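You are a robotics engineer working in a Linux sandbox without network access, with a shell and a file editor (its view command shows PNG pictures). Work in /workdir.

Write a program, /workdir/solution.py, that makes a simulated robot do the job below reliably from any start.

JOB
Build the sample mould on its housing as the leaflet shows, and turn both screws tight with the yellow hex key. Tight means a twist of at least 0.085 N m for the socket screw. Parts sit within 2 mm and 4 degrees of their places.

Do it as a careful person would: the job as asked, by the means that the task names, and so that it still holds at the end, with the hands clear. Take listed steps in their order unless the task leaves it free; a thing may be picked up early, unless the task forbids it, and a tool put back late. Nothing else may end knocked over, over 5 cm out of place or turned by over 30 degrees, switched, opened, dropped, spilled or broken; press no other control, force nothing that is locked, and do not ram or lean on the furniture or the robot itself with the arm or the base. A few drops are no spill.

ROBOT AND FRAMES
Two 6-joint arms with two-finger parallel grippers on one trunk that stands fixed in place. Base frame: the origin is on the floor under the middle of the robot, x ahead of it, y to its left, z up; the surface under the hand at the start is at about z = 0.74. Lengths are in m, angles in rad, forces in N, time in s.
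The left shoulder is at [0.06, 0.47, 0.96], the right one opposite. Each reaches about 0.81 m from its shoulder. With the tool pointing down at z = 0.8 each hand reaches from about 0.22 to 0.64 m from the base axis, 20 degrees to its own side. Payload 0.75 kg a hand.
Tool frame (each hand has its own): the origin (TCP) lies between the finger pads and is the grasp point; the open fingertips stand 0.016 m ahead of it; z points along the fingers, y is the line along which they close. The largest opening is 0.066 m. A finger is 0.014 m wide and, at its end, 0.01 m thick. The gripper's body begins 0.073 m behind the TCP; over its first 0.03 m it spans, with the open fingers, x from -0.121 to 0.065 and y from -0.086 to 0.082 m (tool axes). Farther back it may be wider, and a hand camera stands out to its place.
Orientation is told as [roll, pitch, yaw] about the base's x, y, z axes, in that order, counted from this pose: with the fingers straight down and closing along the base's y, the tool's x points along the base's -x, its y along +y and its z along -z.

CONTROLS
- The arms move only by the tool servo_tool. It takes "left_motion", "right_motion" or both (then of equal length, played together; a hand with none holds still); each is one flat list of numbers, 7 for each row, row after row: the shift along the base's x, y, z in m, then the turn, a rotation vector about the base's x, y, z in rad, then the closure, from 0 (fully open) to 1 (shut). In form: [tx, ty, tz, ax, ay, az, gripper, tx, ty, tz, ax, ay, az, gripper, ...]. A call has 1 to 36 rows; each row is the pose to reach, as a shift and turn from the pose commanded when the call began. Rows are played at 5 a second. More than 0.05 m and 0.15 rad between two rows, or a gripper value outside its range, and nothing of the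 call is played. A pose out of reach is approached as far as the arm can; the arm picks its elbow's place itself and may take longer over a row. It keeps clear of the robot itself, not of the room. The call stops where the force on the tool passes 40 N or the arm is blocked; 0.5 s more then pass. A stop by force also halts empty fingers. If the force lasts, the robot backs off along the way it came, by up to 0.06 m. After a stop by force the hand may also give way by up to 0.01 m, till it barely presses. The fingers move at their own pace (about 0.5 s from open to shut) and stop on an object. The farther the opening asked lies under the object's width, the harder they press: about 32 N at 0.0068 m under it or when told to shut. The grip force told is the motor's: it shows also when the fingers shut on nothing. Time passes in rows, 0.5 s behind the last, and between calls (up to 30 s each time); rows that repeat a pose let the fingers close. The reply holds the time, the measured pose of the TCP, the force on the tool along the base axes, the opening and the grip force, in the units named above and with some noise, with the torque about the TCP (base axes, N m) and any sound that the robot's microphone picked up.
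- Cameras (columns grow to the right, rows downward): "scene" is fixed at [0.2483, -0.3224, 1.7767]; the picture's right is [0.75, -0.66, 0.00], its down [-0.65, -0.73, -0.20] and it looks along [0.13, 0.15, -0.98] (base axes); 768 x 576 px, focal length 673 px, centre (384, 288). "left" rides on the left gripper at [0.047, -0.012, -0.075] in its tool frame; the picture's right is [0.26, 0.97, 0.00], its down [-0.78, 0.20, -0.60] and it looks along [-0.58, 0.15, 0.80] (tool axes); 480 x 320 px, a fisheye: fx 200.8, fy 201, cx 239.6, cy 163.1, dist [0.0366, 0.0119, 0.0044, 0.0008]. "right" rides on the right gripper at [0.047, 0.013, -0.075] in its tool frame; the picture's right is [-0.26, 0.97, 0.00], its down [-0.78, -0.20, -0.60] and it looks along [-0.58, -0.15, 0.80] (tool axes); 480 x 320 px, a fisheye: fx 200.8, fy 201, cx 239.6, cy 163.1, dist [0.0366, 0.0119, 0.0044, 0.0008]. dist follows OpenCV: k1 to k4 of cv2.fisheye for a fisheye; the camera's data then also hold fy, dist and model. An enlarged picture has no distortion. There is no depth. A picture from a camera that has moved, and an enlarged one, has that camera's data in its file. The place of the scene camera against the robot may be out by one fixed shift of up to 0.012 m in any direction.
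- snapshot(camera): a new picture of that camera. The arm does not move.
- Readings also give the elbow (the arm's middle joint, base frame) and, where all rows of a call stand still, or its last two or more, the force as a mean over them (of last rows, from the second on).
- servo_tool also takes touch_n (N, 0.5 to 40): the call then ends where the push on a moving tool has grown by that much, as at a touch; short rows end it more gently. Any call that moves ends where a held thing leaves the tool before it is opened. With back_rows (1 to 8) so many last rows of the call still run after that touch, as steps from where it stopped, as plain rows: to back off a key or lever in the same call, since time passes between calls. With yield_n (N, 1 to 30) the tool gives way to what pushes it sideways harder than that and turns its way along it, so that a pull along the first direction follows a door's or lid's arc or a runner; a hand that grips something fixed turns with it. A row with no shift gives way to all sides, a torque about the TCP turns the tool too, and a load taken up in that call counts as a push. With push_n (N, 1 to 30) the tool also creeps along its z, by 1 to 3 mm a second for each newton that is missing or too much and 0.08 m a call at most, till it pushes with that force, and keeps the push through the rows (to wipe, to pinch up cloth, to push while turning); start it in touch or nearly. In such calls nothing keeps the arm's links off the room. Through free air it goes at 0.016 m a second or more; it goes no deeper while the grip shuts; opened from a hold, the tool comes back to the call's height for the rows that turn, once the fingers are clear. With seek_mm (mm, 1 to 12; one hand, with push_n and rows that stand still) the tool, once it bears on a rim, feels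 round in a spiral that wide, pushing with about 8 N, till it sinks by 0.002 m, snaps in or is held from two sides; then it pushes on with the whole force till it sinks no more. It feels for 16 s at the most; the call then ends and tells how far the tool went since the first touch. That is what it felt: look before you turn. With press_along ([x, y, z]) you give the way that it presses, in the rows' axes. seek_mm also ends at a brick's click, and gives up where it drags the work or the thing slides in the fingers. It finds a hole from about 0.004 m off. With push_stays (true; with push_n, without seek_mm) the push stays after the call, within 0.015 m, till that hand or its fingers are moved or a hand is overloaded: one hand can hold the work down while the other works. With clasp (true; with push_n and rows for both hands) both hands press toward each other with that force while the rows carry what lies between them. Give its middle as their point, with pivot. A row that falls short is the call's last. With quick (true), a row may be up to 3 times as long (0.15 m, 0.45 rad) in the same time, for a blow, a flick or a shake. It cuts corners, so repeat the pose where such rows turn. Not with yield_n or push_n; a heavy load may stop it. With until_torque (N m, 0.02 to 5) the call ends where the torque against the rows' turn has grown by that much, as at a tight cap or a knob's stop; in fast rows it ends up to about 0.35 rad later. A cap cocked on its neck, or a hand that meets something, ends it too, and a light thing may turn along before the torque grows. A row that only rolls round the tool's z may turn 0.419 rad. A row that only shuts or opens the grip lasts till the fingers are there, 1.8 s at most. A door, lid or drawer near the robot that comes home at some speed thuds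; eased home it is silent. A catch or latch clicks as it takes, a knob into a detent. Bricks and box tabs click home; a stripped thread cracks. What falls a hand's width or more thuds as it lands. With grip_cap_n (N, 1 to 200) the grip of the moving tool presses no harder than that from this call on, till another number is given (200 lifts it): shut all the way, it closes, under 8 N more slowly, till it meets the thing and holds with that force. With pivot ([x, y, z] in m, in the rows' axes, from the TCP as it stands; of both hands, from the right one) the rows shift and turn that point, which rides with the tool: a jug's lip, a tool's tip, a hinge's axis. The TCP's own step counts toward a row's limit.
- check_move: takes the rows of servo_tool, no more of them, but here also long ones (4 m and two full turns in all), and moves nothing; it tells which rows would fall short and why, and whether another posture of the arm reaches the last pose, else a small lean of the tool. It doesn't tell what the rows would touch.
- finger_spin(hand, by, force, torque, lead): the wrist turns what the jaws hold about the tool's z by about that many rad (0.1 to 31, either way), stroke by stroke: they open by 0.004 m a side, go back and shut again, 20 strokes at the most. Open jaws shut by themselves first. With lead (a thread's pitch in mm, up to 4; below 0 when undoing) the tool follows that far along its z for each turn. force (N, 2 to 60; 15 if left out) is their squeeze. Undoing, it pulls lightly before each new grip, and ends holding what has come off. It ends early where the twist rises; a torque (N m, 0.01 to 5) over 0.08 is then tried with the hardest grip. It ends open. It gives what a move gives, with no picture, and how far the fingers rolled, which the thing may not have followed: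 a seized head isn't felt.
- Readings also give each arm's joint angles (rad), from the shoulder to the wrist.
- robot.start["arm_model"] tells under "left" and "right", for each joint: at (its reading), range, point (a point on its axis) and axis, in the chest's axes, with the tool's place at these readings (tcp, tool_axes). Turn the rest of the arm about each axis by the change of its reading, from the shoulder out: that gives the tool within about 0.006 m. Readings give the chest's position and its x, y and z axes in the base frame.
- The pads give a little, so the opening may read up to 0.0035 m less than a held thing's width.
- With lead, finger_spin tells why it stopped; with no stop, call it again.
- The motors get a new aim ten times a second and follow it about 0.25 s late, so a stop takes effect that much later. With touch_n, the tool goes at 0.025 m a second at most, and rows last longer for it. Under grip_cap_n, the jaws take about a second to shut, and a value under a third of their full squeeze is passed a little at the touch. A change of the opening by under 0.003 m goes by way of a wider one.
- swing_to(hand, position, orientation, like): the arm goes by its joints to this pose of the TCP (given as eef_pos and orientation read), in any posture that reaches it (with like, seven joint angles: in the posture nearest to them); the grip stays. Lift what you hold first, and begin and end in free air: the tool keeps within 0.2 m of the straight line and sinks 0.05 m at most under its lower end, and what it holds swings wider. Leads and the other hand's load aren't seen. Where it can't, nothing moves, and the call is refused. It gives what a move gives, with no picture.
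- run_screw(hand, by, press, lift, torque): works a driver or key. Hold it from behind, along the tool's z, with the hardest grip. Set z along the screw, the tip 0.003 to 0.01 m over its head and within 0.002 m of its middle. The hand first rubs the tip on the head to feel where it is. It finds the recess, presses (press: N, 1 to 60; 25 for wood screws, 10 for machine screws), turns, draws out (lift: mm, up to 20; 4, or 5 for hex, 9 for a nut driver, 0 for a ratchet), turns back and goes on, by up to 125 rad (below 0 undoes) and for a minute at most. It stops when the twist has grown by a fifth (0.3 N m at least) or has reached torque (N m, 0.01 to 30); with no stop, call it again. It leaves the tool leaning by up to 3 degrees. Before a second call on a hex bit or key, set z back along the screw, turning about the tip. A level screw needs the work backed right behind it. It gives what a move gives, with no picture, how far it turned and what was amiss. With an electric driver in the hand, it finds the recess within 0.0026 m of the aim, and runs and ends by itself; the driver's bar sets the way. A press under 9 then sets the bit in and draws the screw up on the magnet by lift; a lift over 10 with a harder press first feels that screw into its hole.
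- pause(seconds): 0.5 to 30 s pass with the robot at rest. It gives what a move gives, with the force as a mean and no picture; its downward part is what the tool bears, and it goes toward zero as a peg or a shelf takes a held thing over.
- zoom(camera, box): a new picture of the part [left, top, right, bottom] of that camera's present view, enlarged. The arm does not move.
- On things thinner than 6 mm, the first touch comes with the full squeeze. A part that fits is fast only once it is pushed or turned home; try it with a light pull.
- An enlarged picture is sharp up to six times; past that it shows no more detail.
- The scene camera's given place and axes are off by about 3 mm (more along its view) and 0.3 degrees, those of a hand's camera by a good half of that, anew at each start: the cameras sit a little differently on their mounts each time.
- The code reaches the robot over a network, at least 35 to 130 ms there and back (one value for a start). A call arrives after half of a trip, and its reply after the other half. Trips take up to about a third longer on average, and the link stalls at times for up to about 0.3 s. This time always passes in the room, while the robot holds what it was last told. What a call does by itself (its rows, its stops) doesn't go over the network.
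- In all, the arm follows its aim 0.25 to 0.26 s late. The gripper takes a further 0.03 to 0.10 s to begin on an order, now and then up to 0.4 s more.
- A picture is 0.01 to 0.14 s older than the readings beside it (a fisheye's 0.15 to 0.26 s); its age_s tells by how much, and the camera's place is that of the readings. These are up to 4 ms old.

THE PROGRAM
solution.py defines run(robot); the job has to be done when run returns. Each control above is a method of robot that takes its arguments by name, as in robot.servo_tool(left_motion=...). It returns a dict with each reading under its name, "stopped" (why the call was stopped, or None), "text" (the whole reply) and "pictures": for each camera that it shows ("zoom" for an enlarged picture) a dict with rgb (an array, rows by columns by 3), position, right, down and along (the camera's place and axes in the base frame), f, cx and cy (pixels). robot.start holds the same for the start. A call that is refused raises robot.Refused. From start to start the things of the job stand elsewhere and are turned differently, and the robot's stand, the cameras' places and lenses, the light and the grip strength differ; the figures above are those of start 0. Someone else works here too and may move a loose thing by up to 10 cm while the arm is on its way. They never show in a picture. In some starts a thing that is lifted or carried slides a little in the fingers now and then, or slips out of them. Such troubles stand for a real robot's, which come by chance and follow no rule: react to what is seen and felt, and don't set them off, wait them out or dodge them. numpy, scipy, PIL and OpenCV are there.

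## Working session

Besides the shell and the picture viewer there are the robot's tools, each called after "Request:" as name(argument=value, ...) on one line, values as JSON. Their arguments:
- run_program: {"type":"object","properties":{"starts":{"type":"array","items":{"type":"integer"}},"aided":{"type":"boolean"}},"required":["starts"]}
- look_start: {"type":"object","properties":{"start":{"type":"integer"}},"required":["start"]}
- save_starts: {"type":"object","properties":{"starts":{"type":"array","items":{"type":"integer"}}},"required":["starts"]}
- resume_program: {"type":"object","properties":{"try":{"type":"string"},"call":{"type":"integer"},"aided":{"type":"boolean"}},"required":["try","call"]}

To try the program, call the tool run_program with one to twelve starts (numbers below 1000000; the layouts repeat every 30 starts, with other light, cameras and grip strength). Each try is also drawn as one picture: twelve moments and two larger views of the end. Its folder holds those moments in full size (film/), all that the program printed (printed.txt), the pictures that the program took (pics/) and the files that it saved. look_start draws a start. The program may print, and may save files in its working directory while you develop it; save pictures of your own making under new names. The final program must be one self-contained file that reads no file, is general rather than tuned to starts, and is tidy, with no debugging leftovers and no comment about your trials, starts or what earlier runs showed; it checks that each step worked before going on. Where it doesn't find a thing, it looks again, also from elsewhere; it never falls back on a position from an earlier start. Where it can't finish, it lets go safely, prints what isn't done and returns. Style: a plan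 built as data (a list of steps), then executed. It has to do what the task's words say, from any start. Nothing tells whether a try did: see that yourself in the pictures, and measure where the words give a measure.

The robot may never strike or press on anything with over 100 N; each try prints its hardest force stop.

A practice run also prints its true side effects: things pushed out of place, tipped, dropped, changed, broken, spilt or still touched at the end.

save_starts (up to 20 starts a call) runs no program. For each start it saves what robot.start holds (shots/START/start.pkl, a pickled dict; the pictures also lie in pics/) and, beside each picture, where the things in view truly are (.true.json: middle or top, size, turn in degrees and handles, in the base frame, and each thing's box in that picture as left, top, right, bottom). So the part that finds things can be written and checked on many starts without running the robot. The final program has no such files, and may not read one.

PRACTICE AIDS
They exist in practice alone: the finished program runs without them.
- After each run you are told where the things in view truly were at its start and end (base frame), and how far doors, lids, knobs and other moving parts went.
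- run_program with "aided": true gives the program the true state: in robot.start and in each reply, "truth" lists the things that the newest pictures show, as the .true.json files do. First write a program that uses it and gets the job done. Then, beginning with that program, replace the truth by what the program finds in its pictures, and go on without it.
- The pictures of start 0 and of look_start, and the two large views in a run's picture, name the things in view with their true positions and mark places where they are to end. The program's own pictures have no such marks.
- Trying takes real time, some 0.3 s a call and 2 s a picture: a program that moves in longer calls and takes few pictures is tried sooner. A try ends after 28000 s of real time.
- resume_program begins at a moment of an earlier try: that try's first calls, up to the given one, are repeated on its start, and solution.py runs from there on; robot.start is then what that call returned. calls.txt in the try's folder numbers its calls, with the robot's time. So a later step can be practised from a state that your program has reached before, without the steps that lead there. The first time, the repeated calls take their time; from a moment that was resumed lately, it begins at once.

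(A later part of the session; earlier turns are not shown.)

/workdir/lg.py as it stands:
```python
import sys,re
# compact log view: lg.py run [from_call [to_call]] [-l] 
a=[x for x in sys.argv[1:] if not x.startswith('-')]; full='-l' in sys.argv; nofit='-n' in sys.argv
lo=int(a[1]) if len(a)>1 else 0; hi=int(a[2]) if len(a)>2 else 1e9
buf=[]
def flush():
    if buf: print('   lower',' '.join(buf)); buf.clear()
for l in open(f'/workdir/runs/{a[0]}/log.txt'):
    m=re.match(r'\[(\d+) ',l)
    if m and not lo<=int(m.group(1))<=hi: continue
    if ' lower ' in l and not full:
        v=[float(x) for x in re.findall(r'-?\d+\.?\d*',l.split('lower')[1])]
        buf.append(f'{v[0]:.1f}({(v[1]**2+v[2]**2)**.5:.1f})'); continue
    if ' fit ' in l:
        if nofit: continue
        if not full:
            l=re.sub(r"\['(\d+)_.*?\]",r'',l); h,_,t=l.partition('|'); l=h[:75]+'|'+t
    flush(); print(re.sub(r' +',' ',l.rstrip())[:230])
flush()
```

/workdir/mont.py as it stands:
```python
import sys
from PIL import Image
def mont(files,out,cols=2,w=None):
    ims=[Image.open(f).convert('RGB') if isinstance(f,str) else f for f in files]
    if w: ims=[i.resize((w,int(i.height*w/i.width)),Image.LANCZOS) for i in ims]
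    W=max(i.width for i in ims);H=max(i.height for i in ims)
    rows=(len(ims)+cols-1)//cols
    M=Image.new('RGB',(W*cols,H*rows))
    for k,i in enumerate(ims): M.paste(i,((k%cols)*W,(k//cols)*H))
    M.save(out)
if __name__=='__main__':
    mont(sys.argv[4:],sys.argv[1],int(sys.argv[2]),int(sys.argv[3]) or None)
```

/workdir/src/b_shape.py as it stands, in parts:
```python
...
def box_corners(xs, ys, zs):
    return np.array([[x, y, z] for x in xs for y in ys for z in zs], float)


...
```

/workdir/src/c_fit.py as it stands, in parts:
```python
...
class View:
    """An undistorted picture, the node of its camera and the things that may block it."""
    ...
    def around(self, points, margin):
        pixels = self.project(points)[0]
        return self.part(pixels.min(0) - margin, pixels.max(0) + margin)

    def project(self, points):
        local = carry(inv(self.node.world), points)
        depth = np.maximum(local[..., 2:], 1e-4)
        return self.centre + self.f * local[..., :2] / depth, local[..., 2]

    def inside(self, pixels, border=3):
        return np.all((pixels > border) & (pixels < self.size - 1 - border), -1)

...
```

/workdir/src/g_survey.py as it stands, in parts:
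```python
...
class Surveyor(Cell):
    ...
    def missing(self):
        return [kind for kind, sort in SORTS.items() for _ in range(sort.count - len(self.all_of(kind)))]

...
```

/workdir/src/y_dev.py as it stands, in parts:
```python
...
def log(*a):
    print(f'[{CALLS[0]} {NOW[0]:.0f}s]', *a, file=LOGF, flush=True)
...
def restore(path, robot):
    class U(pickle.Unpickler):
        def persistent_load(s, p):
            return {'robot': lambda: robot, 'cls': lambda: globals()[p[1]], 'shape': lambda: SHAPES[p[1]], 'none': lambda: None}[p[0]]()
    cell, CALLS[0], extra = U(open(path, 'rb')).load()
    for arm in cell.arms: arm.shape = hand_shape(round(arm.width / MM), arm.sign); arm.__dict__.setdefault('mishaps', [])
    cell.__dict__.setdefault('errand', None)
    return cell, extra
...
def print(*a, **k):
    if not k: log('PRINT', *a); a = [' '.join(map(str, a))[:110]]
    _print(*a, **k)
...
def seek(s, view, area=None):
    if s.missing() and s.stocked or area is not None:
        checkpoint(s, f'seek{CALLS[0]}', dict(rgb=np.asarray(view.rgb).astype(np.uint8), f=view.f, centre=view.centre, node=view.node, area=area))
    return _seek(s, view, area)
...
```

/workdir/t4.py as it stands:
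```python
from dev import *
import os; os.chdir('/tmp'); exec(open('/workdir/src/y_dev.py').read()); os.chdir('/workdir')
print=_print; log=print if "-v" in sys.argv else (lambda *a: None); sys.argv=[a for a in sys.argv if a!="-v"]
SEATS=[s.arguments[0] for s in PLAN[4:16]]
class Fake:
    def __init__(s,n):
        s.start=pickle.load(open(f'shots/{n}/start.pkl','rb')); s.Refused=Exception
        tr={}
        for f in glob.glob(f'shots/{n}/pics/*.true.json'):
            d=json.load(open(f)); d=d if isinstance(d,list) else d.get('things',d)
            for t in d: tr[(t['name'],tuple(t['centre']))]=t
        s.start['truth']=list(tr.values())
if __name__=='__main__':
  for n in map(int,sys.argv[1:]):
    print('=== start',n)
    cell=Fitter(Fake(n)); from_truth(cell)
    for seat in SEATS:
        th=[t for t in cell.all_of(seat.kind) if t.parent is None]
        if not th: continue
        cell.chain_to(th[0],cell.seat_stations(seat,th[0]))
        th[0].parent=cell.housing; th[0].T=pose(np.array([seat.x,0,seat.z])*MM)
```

```bash
cd /workdir && python3 lg.py 029_start37 730 900 | grep -v "seek" | cut -c1-235 | head -70; grep "seek bush" runs/029_start37/log.txt | head -5
```

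```text
   lower 90.9(0.1) 88.1(0.2) 87.5(0.4) 86.5(0.6) 86.5(0.6) 86.4(0.7) 86.4(0.7) 86.4(0.8)
[739 940s] grip right 57.0 -> 56.8 [-0.23 -0.4 0.18 -0.23 0.07 -0.04]
[746 943s] fit Q=0.81 cpu=1.2 housing:0.69/983 cavity :0.90/1337 retaine:0|
[746 943s] seated cavity plate [ 0.33 -0.26 0.39 0.01 0.06 0.04]
[746 943s] CHECKPOINT 12 746
[746 943s] ##### set the sprue bush in cpu=212
[746 943s] chain bush cpu=0.2 right G[0.0, -9.0, 29.0] [0.48, -0.58] dir[-0.0, -0.14, -0.99] op66 -> [0.5, -0.25] dir[0.87, -0.0, -0.5] op61
[750 953s] fit Q=0.03 cpu=0.1 key sta:0.19/10 bush:0.02/362 | right[0.4, -0.7, 0.2, 0.1, 0.0, -0.0]
[750 953s] PRINT Trouble at "set the sprue bush in": the bush is not where it was
[769 966s] chain bush cpu=2.9 right G[-0.0, 11.0, 22.0] [0.25, -0.64] dir[-0.46, -0.2, -0.86] op66 -> [0.26, -0.34] dir[-0.25, 0.43, -0.87] op66 ; right G[0.0, -9.0, 29.0] [0.26, -0.34] dir[-0.25, 0.43, -0.87] op66 -> [0.5, -0.25]
[773 991s] fit Q=0.64 cpu=0.2 screw r:0.74/47 bush:0.62/386 | bush[0.7, -0.0, -0.0, 0.5, -1.0, -0.6] right[-0.1, -0.9, -0.0, -0.9, -0.7, 0.2]
[781 997s] fit Q=0.67 cpu=0.2 screw r:0.67/61 bush:0.66/409 | screw r[-0.1, -1.3, 0.0, -0.0, -0.0, -0.1] bush[-1.3, 0.3, -1.5, -0.2, 0.5, 0.2] right[-1.3, -1.0, 1.4, -0.2, -0.0, -0.0]
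[785 1002s] grip right 45.0 -> 53.4 [-0.17 -0.19 -0.19 0.1 0.03 -0.17]
[792 1007s] fit Q=0.75 cpu=0.1 bush:0.75/376 | bush[-0.1, -0.3, -0.3, -1.1, -0.2, 0.1]
[792 1007s] fit Q=0.75 cpu=0.1 bush:0.75/376 | bush[-0.1, -0.3, -0.3, -1.2, -0.3, 0.1]
[792 1007s] fit Q=0.75 cpu=0.1 screw r:0.67/15 bush:0.75/376 | bush[-0.1, -0.3, -0.2, -1.2, -0.2, 0.1]
[796 1019s] fit Q=0.75 cpu=0.1 bush:0.75/382 |
[796 1019s] fit Q=0.75 cpu=0.1 bush:0.75/383 |
[796 1019s] fit Q=0.74 cpu=0.1 bush:0.74/382 |
[801 1023s] fit Q=0.73 cpu=0.2 bush:0.73/383 |
[801 1023s] fit Q=0.73 cpu=0.2 bush:0.73/381 |
[801 1023s] fit Q=0.73 cpu=0.1 bush:0.73/383 |
[805 1028s] grip right 66.0 -> 65.9 [ 0.4 -0.31 0. 0. 0. -0.11]
[812 1034s] fit Q=0.58 cpu=0.2 bush:0.58/381 | right[0.1, 0.0, -0.3, 0.2, -0.9, -0.1]
[812 1034s] chain bush cpu=0.1 right G[0.0, -9.0, 29.0] [0.26, -0.34] dir[-0.25, 0.43, -0.87] op66 -> [0.5, -0.25] dir[0.87, -0.0, -0.5] op61
[816 1043s] fit Q=0.72 cpu=0.1 bush:0.72/394 | bush[0.6, 0.0, 1.7, -0.4, 0.5, 0.0] right[1.6, -0.2, -1.8, 0.1, -1.9, 0.1]
[823 1048s] fit Q=0.52 cpu=0.1 bush:0.52/427 | right[-0.5, 0.1, 0.3, -0.2, 1.0, 0.0]
[828 1053s] grip right 45.0 -> 53.2 [ 0.61 -0.12 0.09 0.09 -0.18 0. ]
[835 1058s] fit Q=0.55 cpu=0.1 bush:0.55/400 | bush[0.1, 0.9, 0.0, 1.1, 0.3, 0.0]
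[835 1058s] fit Q=0.55 cpu=0.1 bush:0.55/401 | bush[0.1, 0.9, 0.0, 1.1, 0.4, 0.1]
[835 1058s] fit Q=0.55 cpu=0.1 bush:0.55/400 | bush[0.1, 0.9, 0.0, 1.1, 0.3, 0.0]
[841 1073s] fit Q=0.59 cpu=0.2 bush:0.59/524 | right[0.6, -0.8, 0.1, 0.0, 0.1, -0.1] left[0.4, 0.3, -0.8, -0.1, -0.1, -0.0]
[841 1073s] fit Q=0.57 cpu=0.2 bush:0.57/526 | bush[-0.1, -0.6, 0.2, 0.0, 0.0, -0.5] right[-0.3, 0.0, -0.6, 0.2, 0.1, 0.2] left[0.1, 0.5, 0.7, -0.4, 0.2, -0.4]
[841 1073s] fit Q=0.77 cpu=0.7 housing:0.65/162 cavity :0.86/935 retaine:0| bush[-0.1, -1.4, 0.2, -0.5, 0.0, 0.1] left[-1.0, 0.7, -0.3, 0.2, 0.1, -0.0]
[841 1073s] room 0.0
[847 1078s] fit Q=0.58 cpu=0.4 bush:0.58/511 |
[847 1078s] fit Q=0.58 cpu=0.3 bush:0.58/512 |
[847 1078s] fit Q=0.77 cpu=0.9 housing:0.67/200 cavity :0.86/859 retaine:0|
[847 1078s] room 0.0
   lower 110.4(1.9) 110.5(2.1) 109.6(1.4) 108.5(1.3) 107.5(0.3) 106.2(0.9) 103.6(0.5) 102.3(1.8) 102.3(1.9) 102.5(2.3) 102.1(2.6) 101.9(2.3) 101.9(2.3) 102.0(2.6) 101.9(2.7) 101.9(3.5)
[862 1092s] STUCK 101.89028455270527
[867 1095s] fit Q=0.61 cpu=0.3 bush:0.61/449 | right[0.1, -0.6, 0.1, 0.2, -0.1, 0.1]
[867 1095s] fit Q=0.62 cpu=0.3 bush:0.62/455 |
[867 1095s] fit Q=0.78 cpu=1.1 housing:0.68/218 cavity :0.85/825 retaine:0| bush[-0.1, -0.3, 0.2, -0.7, 0.1, -0.0]
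[867 1095s] room 0.0
   lower 105.5(0.7) 105.5(0.7) 103.2(0.6) 102.3(1.6) 102.4(1.5) 102.3(1.5) 102.4(2.0) 102.2(2.1) 102.1(2.9)
[876 1105s] STUCK 102.05998282896317
[881 1107s] fit Q=0.64 cpu=0.3 bush:0.64/460 | bush[0.1, 0.6, -0.1, -0.1, -0.2, -0.2] right[0.3, -0.3, 0.2, 0.7, -0.1, -0.2]
[881 1107s] fit Q=0.64 cpu=0.3 bush:0.64/462 | bush[0.2, 0.6, -0.1, -0.2, -0.3, -0.6]
[881 1107s] fit Q=0.78 cpu=1.0 housing:0.67/203 cavity :0.84/820 retaine:0|
[881 1107s] room 0.0
   lower 105.0(0.8) 105.2(0.7) 103.3(0.8) 102.0(1.3) 101.9(1.4) 102.0(1.4) 102.0(2.3) 102.0(2.7) 101.9(3.1)
[890 1117s] STUCK 101.93106284808634
[892 1119s] grip right 61.0 -> 61.3 [ 0.1 0.08 0.2 -0.06 -0.11 0.01]
[898 1122s] fit Q=0.66 cpu=0.9 housing:0.67/228 cavity :0.83/729 retaine:0| bush[-0.1, -0.7, -0.7, 3.2, -0.0, 0.7] left[-0.1, 0.1, 0.5, -0.0, -0.0, -0.0]
[898 1122s] PRINT Trouble at "set the sprue bush in": the bush is not seen where it should be
[19 11s] seek bush [0.57 0.57 0.56] (array([ 0.247, -0.107,  0.753]), 90, 99)
[43 98s] seek bush [0.65 0.54 0.52] (array([ 0.564, -0.214,  0.753]), 89, 88)
[46 119s] seek bush [0.56 0.47 0.39] (array([ 0.413, -0.102,  0.745]), 171, 66)
[49 137s] seek bush [0.88 0.85 0.84] (array([ 0.474, -0.581,  0.746]), 148, 67)
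[769 966s] seek bush [0.8  0.66 0.65] (array([ 0.253, -0.64 ,  0.753]), -68, 90)
```

```bash
cd /workdir && d=runs/029_start37/ov; python3 mont.py v/a.png 3 520 $d/0773_r.jpg $d/0781_r.jpg $d/0792_r.jpg $d/0823_r.jpg $d/0847_l.jpg $d/0898_l.jpg; ls $d | awk '$1>"0840" && $1<"0900"' | tr '\n' ' '
```

```text
0840_r.jpg 0841_l.jpg 0846_r.jpg 0847_l.jpg 0866_r.jpg 0867_l.jpg 0880_r.jpg 0881_l.jpg 0897_r.jpg 0898_l.jpg 
```

View /workdir/v/a.png

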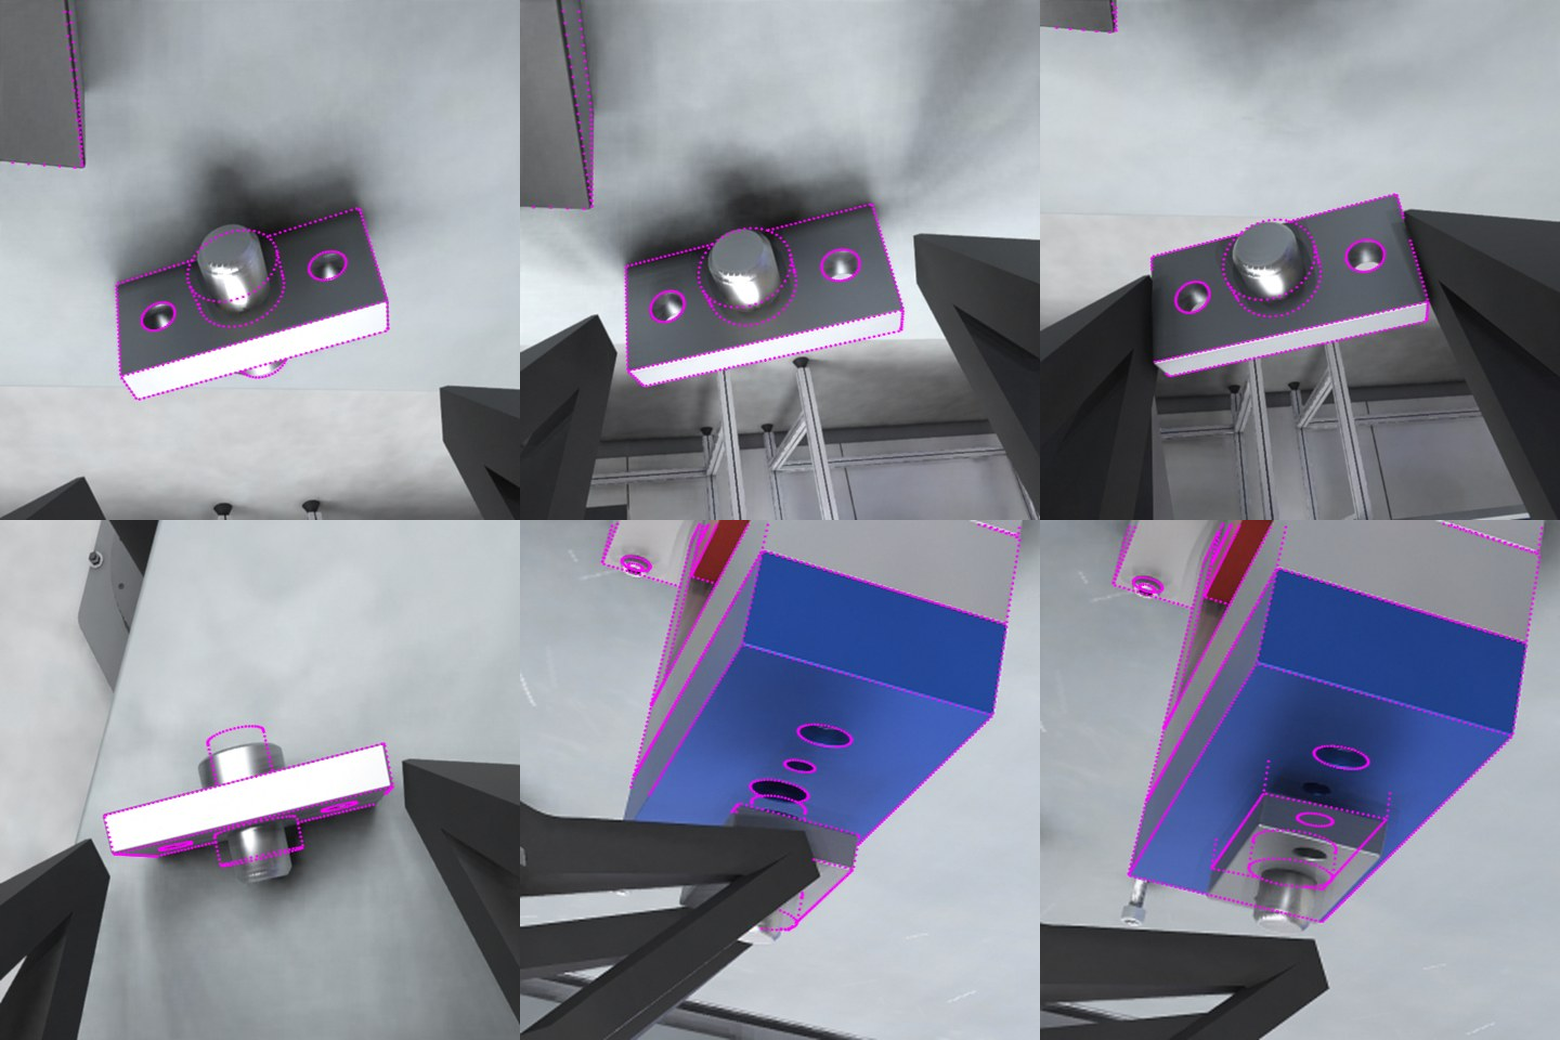

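```bash
cd /workdir && cat e17.py e18.py e19.py
```

```text
def run(robot):
    cell=Fitter(Spy(robot))
    try:
        L,R=cell.arms
        from_truth(cell)
        cell.park(R); cell.park(L); cell.robot.snapshot(camera='scene'); cell.things.clear(); from_truth(cell,cell.robot.truth)
        cell.calibrate(L); cell.park(L); cell.calibrate(R)
        checkpoint(cell,'0')
        for k,seat in enumerate(SEATS[6:]):
            log('#####',seat.kind)
            try: cell.mount(seat)
            except Trouble as e:
                if 'not where' not in str(e) or L.held or R.held: raise
                log('TROUBLE',e); refind(cell,seat.kind); cell.mount(seat)
            checkpoint(cell,str(k+1))
        cell.tighten(0); checkpoint(cell,'t'); cell.return_key()
        cell.park(R); cell.park(L)
    except Trouble as e:
        log('TROUBLE',e); print('TROUBLE',e)
    dump()
def run(robot):
    cell=Fitter(Spy(robot)); L,R=cell.arms
    cell.park(R); cell.park(L)
    r=cell.robot.snapshot(camera='scene'); whole=View(r['pictures']['scene'],cell.scene)
    out=dict(whole=r['pictures']['scene'],truth=r['truth'],tiles=[],q=[L.q,R.q],start={k:v for k,v in robot.start.items()})
    for u in range(0,768,192):
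        for v in range(0,576,144):
            P=whole.on_plane([(u+a,v+b) for a in range(0,193,24) for b in range(0,145,24)],TABLE)
            if ((P[:,0]>.18)&(P[:,0]<.85)&(P[:,1]>-.75)&(P[:,1]<.55)).any():
                out['tiles'].append(((u,v),cell.robot.zoom(camera='scene',box=[u,v,u+192,v+144])['pictures']['zoom']))
    pickle.dump(out,open('scan.pkl','wb'))
PLAN=PLAN[:5]
```

```bash
cd /workdir && ls runs/029_start31/ck_seek* runs/029_start36/ck_seek* | tr '\n' ' '; grep -E "seek" runs/029_start31/log.txt | sed -n 16,30p; python3 - <<'E'
from rp import *
ims=[]
for run,c in (('029_start31',(.333,-.118,.754)),('029_start36',(.472,-.127,.755))):
    fs=sorted(glob.glob(f'runs/{run}/ck_seek*.pkl'),key=lambda f:int(re.findall(r'seek(\d+)',f)[0]))
    k=0
    for f in fs:
        cell,e=restore(f,Fake(0))
        if 'ejector plate' not in cell.missing(): continue
        v=View(dict(rgb=e['rgb'],f=e['f'],cx=e['centre'][0]+.5,cy=e['centre'][1]+.5),e['node'])
        P=np.array(c)+box_corners((-.09,.09),(-.09,.09),(0,))
        if v.inside(v.project(np.array([c]))[0]).all():
            print(f,v.size,e['area'] is None); ims.append(Image.fromarray(v.around(P,0).rgb)); k+=1
            if k==3: break
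mont(ims,'v/a.png',3,500)
E
```

```text
runs/029_start31/ck_seek104.pkl runs/029_start31/ck_seek107.pkl runs/029_start31/ck_seek110.pkl runs/029_start31/ck_seek113.pkl runs/029_start31/ck_seek116.pkl runs/029_start31/ck_seek119.pkl runs/029_start31/ck_seek122.pkl runs/029_start31/ck_seek125.pkl runs/029_start31/ck_seek128.pkl runs/029_start31/ck_seek131.pkl runs/029_start31/ck_seek135.pkl runs/029_start31/ck_seek138.pkl runs/029_start31/ck_seek141.pkl runs/029_start31/ck_seek145.pkl runs/029_start31/ck_seek148.pkl runs/029_start31/ck_seek152.pkl runs/029_start31/ck_seek156.pkl runs/029_start31/ck_seek159.pkl runs/029_start31/ck_seek163.pkl runs/029_start31/ck_seek166.pkl runs/029_start31/ck_seek169.pkl runs/029_start31/ck_seek172.pkl runs/029_start31/ck_seek175.pkl runs/029_start31/ck_seek193.pkl runs/029_start31/ck_seek196.pkl runs/029_start31/ck_seek199.pkl runs/029_start31/ck_seek202.pkl runs/029_start31/ck_seek205.pkl runs/029_start31/ck_seek208.pkl runs/029_start31/ck_seek211.pkl runs/029_start31/ck_seek214.pkl runs/029_start31/ck_seek217.pkl runs/029_start31/ck_seek220.pkl runs/029_start31/ck_seek224.pkl runs/029_start31/ck_seek227.pkl runs/029_start31/ck_seek230.pkl runs/029_start31/ck_seek234.pkl runs/029_start31/ck_seek237.pkl runs/029_start31/ck_seek241.pkl runs/029_start31/ck_seek245.pkl runs/029_start31/ck_seek248.pkl runs/029_start31/ck_seek252.pkl runs/029_start31/ck_seek255.pkl runs/029_start31/ck_seek258.pkl runs/029_start31/ck_seek261.pkl runs/029_start31/ck_seek264.pkl runs/029_start31/ck_seek282.pkl runs/029_start31/ck_seek285.pkl runs/029_start31/ck_seek288.pkl runs/029_start31/ck_seek291.pkl runs/029_start31/ck_seek294.pkl runs/029_start31/ck_seek297.pkl runs/029_start31/ck_seek300.pkl runs/029_start31/ck_seek303.pkl runs/029_start31/ck_seek306.pkl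 runs/029_start31/ck_seek309.pkl runs/029_start31/ck_seek313.pkl runs/029_start31/ck_seek316.pkl runs/029_start31/ck_seek319.pkl runs/029_start31/ck_seek323.pkl runs/029_start31/ck_seek326.pkl runs/029_start31/ck_seek330.pkl runs/029_start31/ck_seek334.pkl runs/029_start31/ck_seek337.pkl runs/029_start31/ck_seek341.pkl runs/029_start31/ck_seek344.pkl runs/029_start31/ck_seek347.pkl runs/029_start31/ck_seek350.pkl runs/029_start31/ck_seek353.pkl runs/029_start31/ck_seek371.pkl runs/029_start31/ck_seek374.pkl runs/029_start31/ck_seek377.pkl runs/029_start31/ck_seek380.pkl runs/029_start31/ck_seek383.pkl runs/029_start31/ck_seek386.pkl runs/029_start31/ck_seek389.pkl runs/029_start31/ck_seek392.pkl runs/029_start31/ck_seek395.pkl runs/029_start31/ck_seek398.pkl runs/029_start31/ck_seek402.pkl runs/029_start31/ck_seek405.pkl runs/029_start31/ck_seek408.pkl runs/029_start31/ck_seek412.pkl runs/029_start31/ck_seek415.pkl runs/029_start31/ck_seek419.pkl runs/029_start31/ck_seek423.pkl runs/029_start31/ck_seek426.pkl runs/029_start31/ck_seek43.pkl runs/029_start31/ck_seek430.pkl runs/029_start31/ck_seek433.pkl runs/029_start31/ck_seek436.pkl runs/029_start31/ck_seek439.pkl runs/029_start31/ck_seek442.pkl runs/029_start31/ck_seek46.pkl runs/029_start31/ck_seek49.pkl runs/029_start31/ck_seek52.pkl runs/029_start31/ck_seek55.pkl runs/029_start31/ck_seek58.pkl runs/029_start31/ck_seek61.pkl runs/029_start36/ck_seek102.pkl runs/029_start36/ck_seek106.pkl runs/029_start36/ck_seek109.pkl runs/029_start36/ck_seek112.pkl runs/029_start36/ck_seek116.pkl runs/029_start36/ck_seek119.pkl runs/029_start36/ck_seek123.pkl runs/029_start36/ck_seek126.pkl runs/029_start36/ck_seek130.pkl runs/029_start36/ck_seek134.pkl runs/029_start36/ck_seek138.pkl runs/029_start36/ck_seek141.pkl runs/029_start36/ck_seek144.pkl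 runs/029_start36/ck_seek148.pkl runs/029_start36/ck_seek151.pkl runs/029_start36/ck_seek155.pkl runs/029_start36/ck_seek158.pkl runs/029_start36/ck_seek161.pkl runs/029_start36/ck_seek179.pkl runs/029_start36/ck_seek182.pkl runs/029_start36/ck_seek185.pkl runs/029_start36/ck_seek188.pkl runs/029_start36/ck_seek191.pkl runs/029_start36/ck_seek195.pkl runs/029_start36/ck_seek198.pkl runs/029_start36/ck_seek201.pkl runs/029_start36/ck_seek204.pkl runs/029_start36/ck_seek208.pkl runs/029_start36/ck_seek212.pkl runs/029_start36/ck_seek216.pkl runs/029_start36/ck_seek220.pkl runs/029_start36/ck_seek224.pkl runs/029_start36/ck_seek228.pkl runs/029_start36/ck_seek232.pkl runs/029_start36/ck_seek235.pkl runs/029_start36/ck_seek238.pkl runs/029_start36/ck_seek242.pkl runs/029_start36/ck_seek245.pkl runs/029_start36/ck_seek249.pkl runs/029_start36/ck_seek252.pkl runs/029_start36/ck_seek255.pkl runs/029_start36/ck_seek273.pkl runs/029_start36/ck_seek276.pkl runs/029_start36/ck_seek279.pkl runs/029_start36/ck_seek282.pkl runs/029_start36/ck_seek285.pkl runs/029_start36/ck_seek289.pkl runs/029_start36/ck_seek292.pkl runs/029_start36/ck_seek295.pkl runs/029_start36/ck_seek298.pkl runs/029_start36/ck_seek302.pkl runs/029_start36/ck_seek306.pkl runs/029_start36/ck_seek310.pkl runs/029_start36/ck_seek314.pkl runs/029_start36/ck_seek318.pkl runs/029_start36/ck_seek322.pkl runs/029_start36/ck_seek326.pkl runs/029_start36/ck_seek329.pkl runs/029_start36/ck_seek332.pkl runs/029_start36/ck_seek336.pkl runs/029_start36/ck_seek339.pkl runs/029_start36/ck_seek343.pkl runs/029_start36/ck_seek346.pkl runs/029_start36/ck_seek349.pkl runs/029_start36/ck_seek367.pkl runs/029_start36/ck_seek370.pkl runs/029_start36/ck_seek373.pkl runs/029_start36/ck_seek376.pkl runs/029_start36/ck_seek379.pkl runs/029_start36/ck_seek383.pkl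 runs/029_start36/ck_seek386.pkl runs/029_start36/ck_seek389.pkl runs/029_start36/ck_seek392.pkl runs/029_start36/ck_seek396.pkl runs/029_start36/ck_seek400.pkl runs/029_start36/ck_seek404.pkl runs/029_start36/ck_seek408.pkl runs/029_start36/ck_seek412.pkl runs/029_start36/ck_seek416.pkl runs/029_start36/ck_seek420.pkl runs/029_start36/ck_seek423.pkl runs/029_start36/ck_seek426.pkl runs/029_start36/ck_seek430.pkl runs/029_start36/ck_seek433.pkl runs/029_start36/ck_seek437.pkl runs/029_start36/ck_seek440.pkl runs/029_start36/ck_seek443.pkl runs/029_start36/ck_seek85.pkl runs/029_start36/ck_seek88.pkl runs/029_start36/ck_seek91.pkl runs/029_start36/ck_seek94.pkl runs/029_start36/ck_seek98.pkl [19 12s] seek pin [1.21 0.44 0.39] (array([0.327, 0.055, 0.744]), 0, 0)
[19 12s] seek screw [0.97 0.96 0.8 ] (array([ 0.495, -0.249,  0.74 ]), 0, 0)
[19 12s] seek screw [0.96 0.96 0.8 ] (array([ 0.258, -0.267,  0.74 ]), 0, 0)
[43 96s] CHECKPOINT seek43 43
[43 96s] seek key stand [0.34 0.27 0.2 ] (array([ 0.324, -0.476,  0.74 ]), 90, 0)
[43 96s] seek key [0.33 0.31 0.14] (array([ 0.405, -0.434,  0.742]), -80, 75)
[46 101s] CHECKPOINT seek46 46
[46 101s] seek key stand [0.87 0.86 0.86] (array([ 0.419, -0.489,  0.74 ]), 89, 0)
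[46 101s] seek key [0.33 0.23 0.17] (array([ 0.404, -0.499,  0.74 ]), 125, 0)
[49 109s] CHECKPOINT seek49 49
[49 109s] seek key [-0.09 -0.09 -0.1 ] None
[52 117s] CHECKPOINT seek52 52
[52 117s] seek key [0.2  0.09 0.05] (array([ 0.455, -0.099,  0.743]), -84, 73)
[55 123s] CHECKPOINT seek55 55
[55 123s] seek key [0.58 0.23 0.01] (array([0.695, 0.023, 0.743]), -170, 70)
runs/029_start31/ck_seek104.pkl [3072 2304] True
runs/029_start31/ck_seek107.pkl [480 480] False
runs/029_start31/ck_seek119.pkl [480 480] False
runs/029_start36/ck_seek85.pkl [3072 2304] True
runs/029_start36/ck_seek88.pkl [480 480] False
runs/029_start36/ck_seek91.pkl [480 480] False
```

View /workdir/v/a.png

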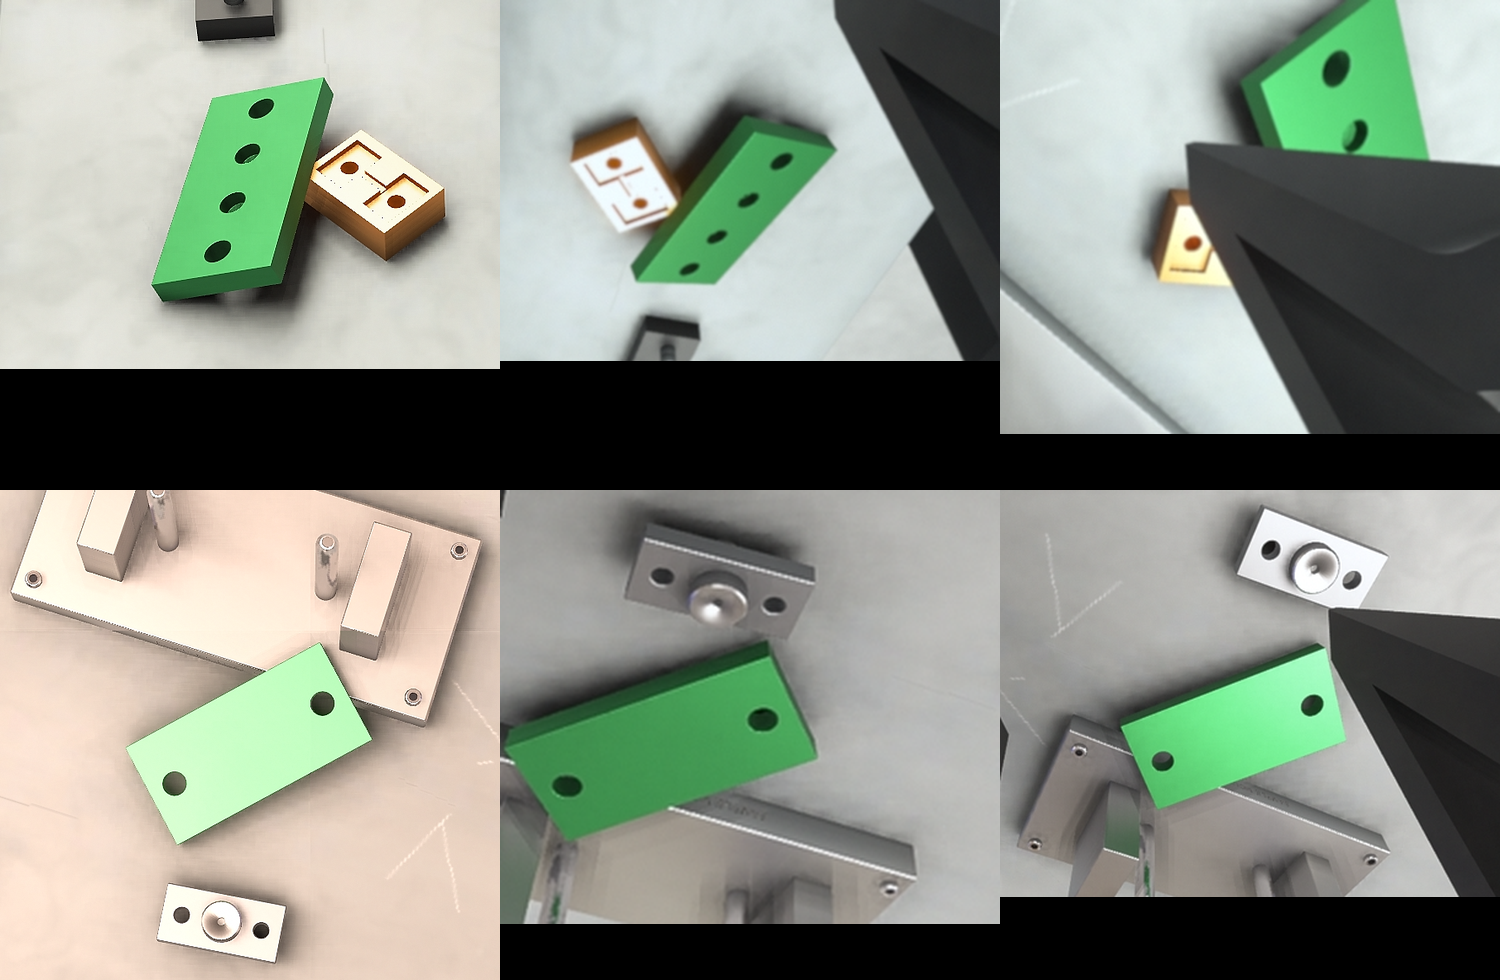

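```bash
cd /workdir && python3 - <<'E'
import re,glob,collections,numpy as np
Q=collections.defaultdict(list)
for f in glob.glob('runs/029*/log.txt')+glob.glob('runs/028*/log.txt'):
    for l in open(f):
        if ' fit [' in l and 'housing:' in l and l.count("_")>=2:
            for k,q,n in re.findall(r'([a-z ]+):(\d\.\d\d)/(\d+)',l.split('cpu=')[1].split('|')[0]): Q[k.strip()].append((float(q),int(n)))
for k,v in Q.items():
    v=np.array(v)
    print(k,len(v),[(lo,int((v[:,1]>lo).sum()),np.round(np.percentile(v[v[:,1]>lo,0],[0,1,5,50]),2).tolist()) for lo in (20,40,80) if (v[:,1]>lo).any()])
E
sed -n 1,60p src/a_kin.py
```

```text
housing 340 [(20, 340, [0.55, 0.57, 0.6, 0.7]), (40, 340, [0.55, 0.57, 0.6, 0.7]), (80, 323, [0.55, 0.57, 0.6, 0.7])]
ejector 322 [(20, 315, [0.01, 0.48, 0.54, 0.78]), (40, 307, [0.46, 0.48, 0.54, 0.79]), (80, 284, [0.46, 0.5, 0.54, 0.79])]
pin 277 [(20, 218, [0.4, 0.51, 0.59, 0.76]), (40, 204, [0.51, 0.55, 0.61, 0.77]), (80, 161, [0.51, 0.54, 0.63, 0.77])]
retaine 271 [(20, 267, [0.01, 0.46, 0.59, 0.82]), (40, 264, [0.01, 0.46, 0.59, 0.82]), (80, 243, [0.42, 0.48, 0.62, 0.83])]
spring 132 [(20, 103, [0.43, 0.49, 0.54, 0.69]), (40, 84, [0.43, 0.48, 0.56, 0.72]), (80, 60, [0.57, 0.58, 0.61, 0.73])]
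core pl 220 [(20, 220, [0.22, 0.57, 0.7, 0.75]), (40, 220, [0.22, 0.57, 0.7, 0.75]), (80, 220, [0.22, 0.57, 0.7, 0.75])]
insert 27 [(20, 26, [0.63, 0.64, 0.65, 0.76]), (40, 25, [0.63, 0.63, 0.65, 0.76]), (80, 23, [0.63, 0.63, 0.65, 0.76])]
cavity 187 [(20, 187, [0.12, 0.22, 0.77, 0.83]), (40, 187, [0.12, 0.22, 0.77, 0.83]), (80, 187, [0.12, 0.22, 0.77, 0.83])]
bush 168 [(20, 168, [0.19, 0.25, 0.56, 0.64]), (40, 168, [0.19, 0.25, 0.56, 0.64]), (80, 168, [0.19, 0.25, 0.56, 0.64])]
screw 291 [(20, 291, [0.22, 0.27, 0.58, 0.69]), (40, 291, [0.22, 0.27, 0.58, 0.69]), (80, 291, [0.22, 0.27, 0.58, 0.69])]
key 132 [(20, 132, [0.38, 0.54, 0.63, 0.72]), (40, 132, [0.38, 0.54, 0.63, 0.72]), (80, 132, [0.38, 0.54, 0.63, 0.72])]
from collections import namedtuple
from contextlib import suppress
from functools import cached_property, lru_cache
from itertools import groupby, product

import cv2
import numpy as np
from scipy.linalg import block_diag
from scipy.spatial import ConvexHull
from scipy.spatial.transform import Rotation

# ---------------------------------------------------------------- rigid motions

UP = np.array([0.0, 0.0, 1.0])
TOOL_DOWN = np.diag([-1.0, 1.0, -1.0])
MM = 0.001
DEG = np.pi / 180


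def rot(vector):
    return cv2.Rodrigues(np.asarray(vector, float).reshape(3, 1))[0]


def rotvec(matrix):
    return Rotation.from_matrix(matrix[:3, :3]).as_rotvec()


def pose(position=(0, 0, 0), axes=None):
    T = np.eye(4)
    T[:3, 3] = position
    if axes is not None:
        T[:3, :3] = axes
    return T


def flat(position, yaw):
    return pose(position, rot(UP * yaw))


def inv(T):
    return pose(-T[:3, :3].T @ T[:3, 3], T[:3, :3].T)


def carry(T, points):
    return np.asarray(points, float) @ T[:3, :3].T + T[:3, 3]


def shifted(T, shift):
    return pose(T[:3, 3] + shift, T[:3, :3])


def turned(T, vector, about):
    R = rot(vector)
    return pose(about + R @ (T[:3, 3] - about), R @ T[:3, :3])


def between(A, B, share):
    turn = rotvec(B[:3, :3] @ A[:3, :3].T)
    return pose(A[:3, 3] + share * (B[:3, 3] - A[:3, 3]), rot(turn * share) @ A[:3, :3])
```

```bash
cd /workdir && ls && wc -l src/*.py && cat mk.sh ed.py
```

```text
__pycache__
cam0.pkl
dev.py
e10.py
e11.py
e12.py
e13.py
e14.py
e15.py
e16.py
e17.py
e18.py
e19.py
e2.py
e3.py
e4.py
e5.py
e6.py
e7.py
e8.py
e9.py
ed.py
err0.pkl
err30.pkl
err60.pkl
g1.py
g10.py
g11.py
g12.py
g13.py
g14.py
g15.py
g16.py
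g17.py
g18.py
g2.py
g3.py
g4.py
g5.py
g6.py
g7.py
g8.py
g9.py
h1.py
h2.py
hs.py
k0.py
k1.py
k2.py
kl.py
kl2.py
lg.py
map0.pkl
meas.py
mk.sh
mont.py
pics
rad.py
rect.py
rp.py
runs
s1.py
s2.py
s3.py
s4.py
s5.py
shots
sim1.py
solution.py
src
src_old
start0
t1.py
t10.py
t11.py
t2.py
t3.py
t4.py
t5.py
t6.py
t7.py
t8.py
t9.py
tab.py
v
   155 src/a_kin.py
   192 src/b_shape.py
   259 src/c_fit.py
   129 src/d_models.py
    37 src/d_things.py
    51 src/e_belief.py
   190 src/e_search.py
   231 src/f_arm.py
   243 src/g_cell.py
   125 src/g_survey.py
   196 src/h_grips.py
   264 src/j_handle.py
   219 src/k_build.py
   199 src/m_screws.py
    53 src/w_plan.py
   143 src/y_dev.py
  2686 total
#!/bin/bash
cd /workdir; cat src/[a-w]_*.py src/y_dev.py "$@" > solution.py; python3 -m py_compile solution.py && wc -l solution.py
def sub(f,a,b,n=1):
    f='/workdir/src/'+f if '/' not in f else f
    s=open(f).read(); assert s.count(a)>=1,(f,a); assert n!=1 or s.count(a)==1,(f,a,s.count(a)); open(f,'w').write(s.replace(a,b))
def between(f,a,b,new):
    """replace from the start of a up to (not including) b"""
    f='/workdir/src/'+f if '/' not in f else f
    s=open(f).read(); assert s.count(a)==1,(f,a,s.count(a)); i=s.index(a); j=len(s) if b is None else s.index(b,i+1); open(f,'w').write(s[:i]+new+s[j:])
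```

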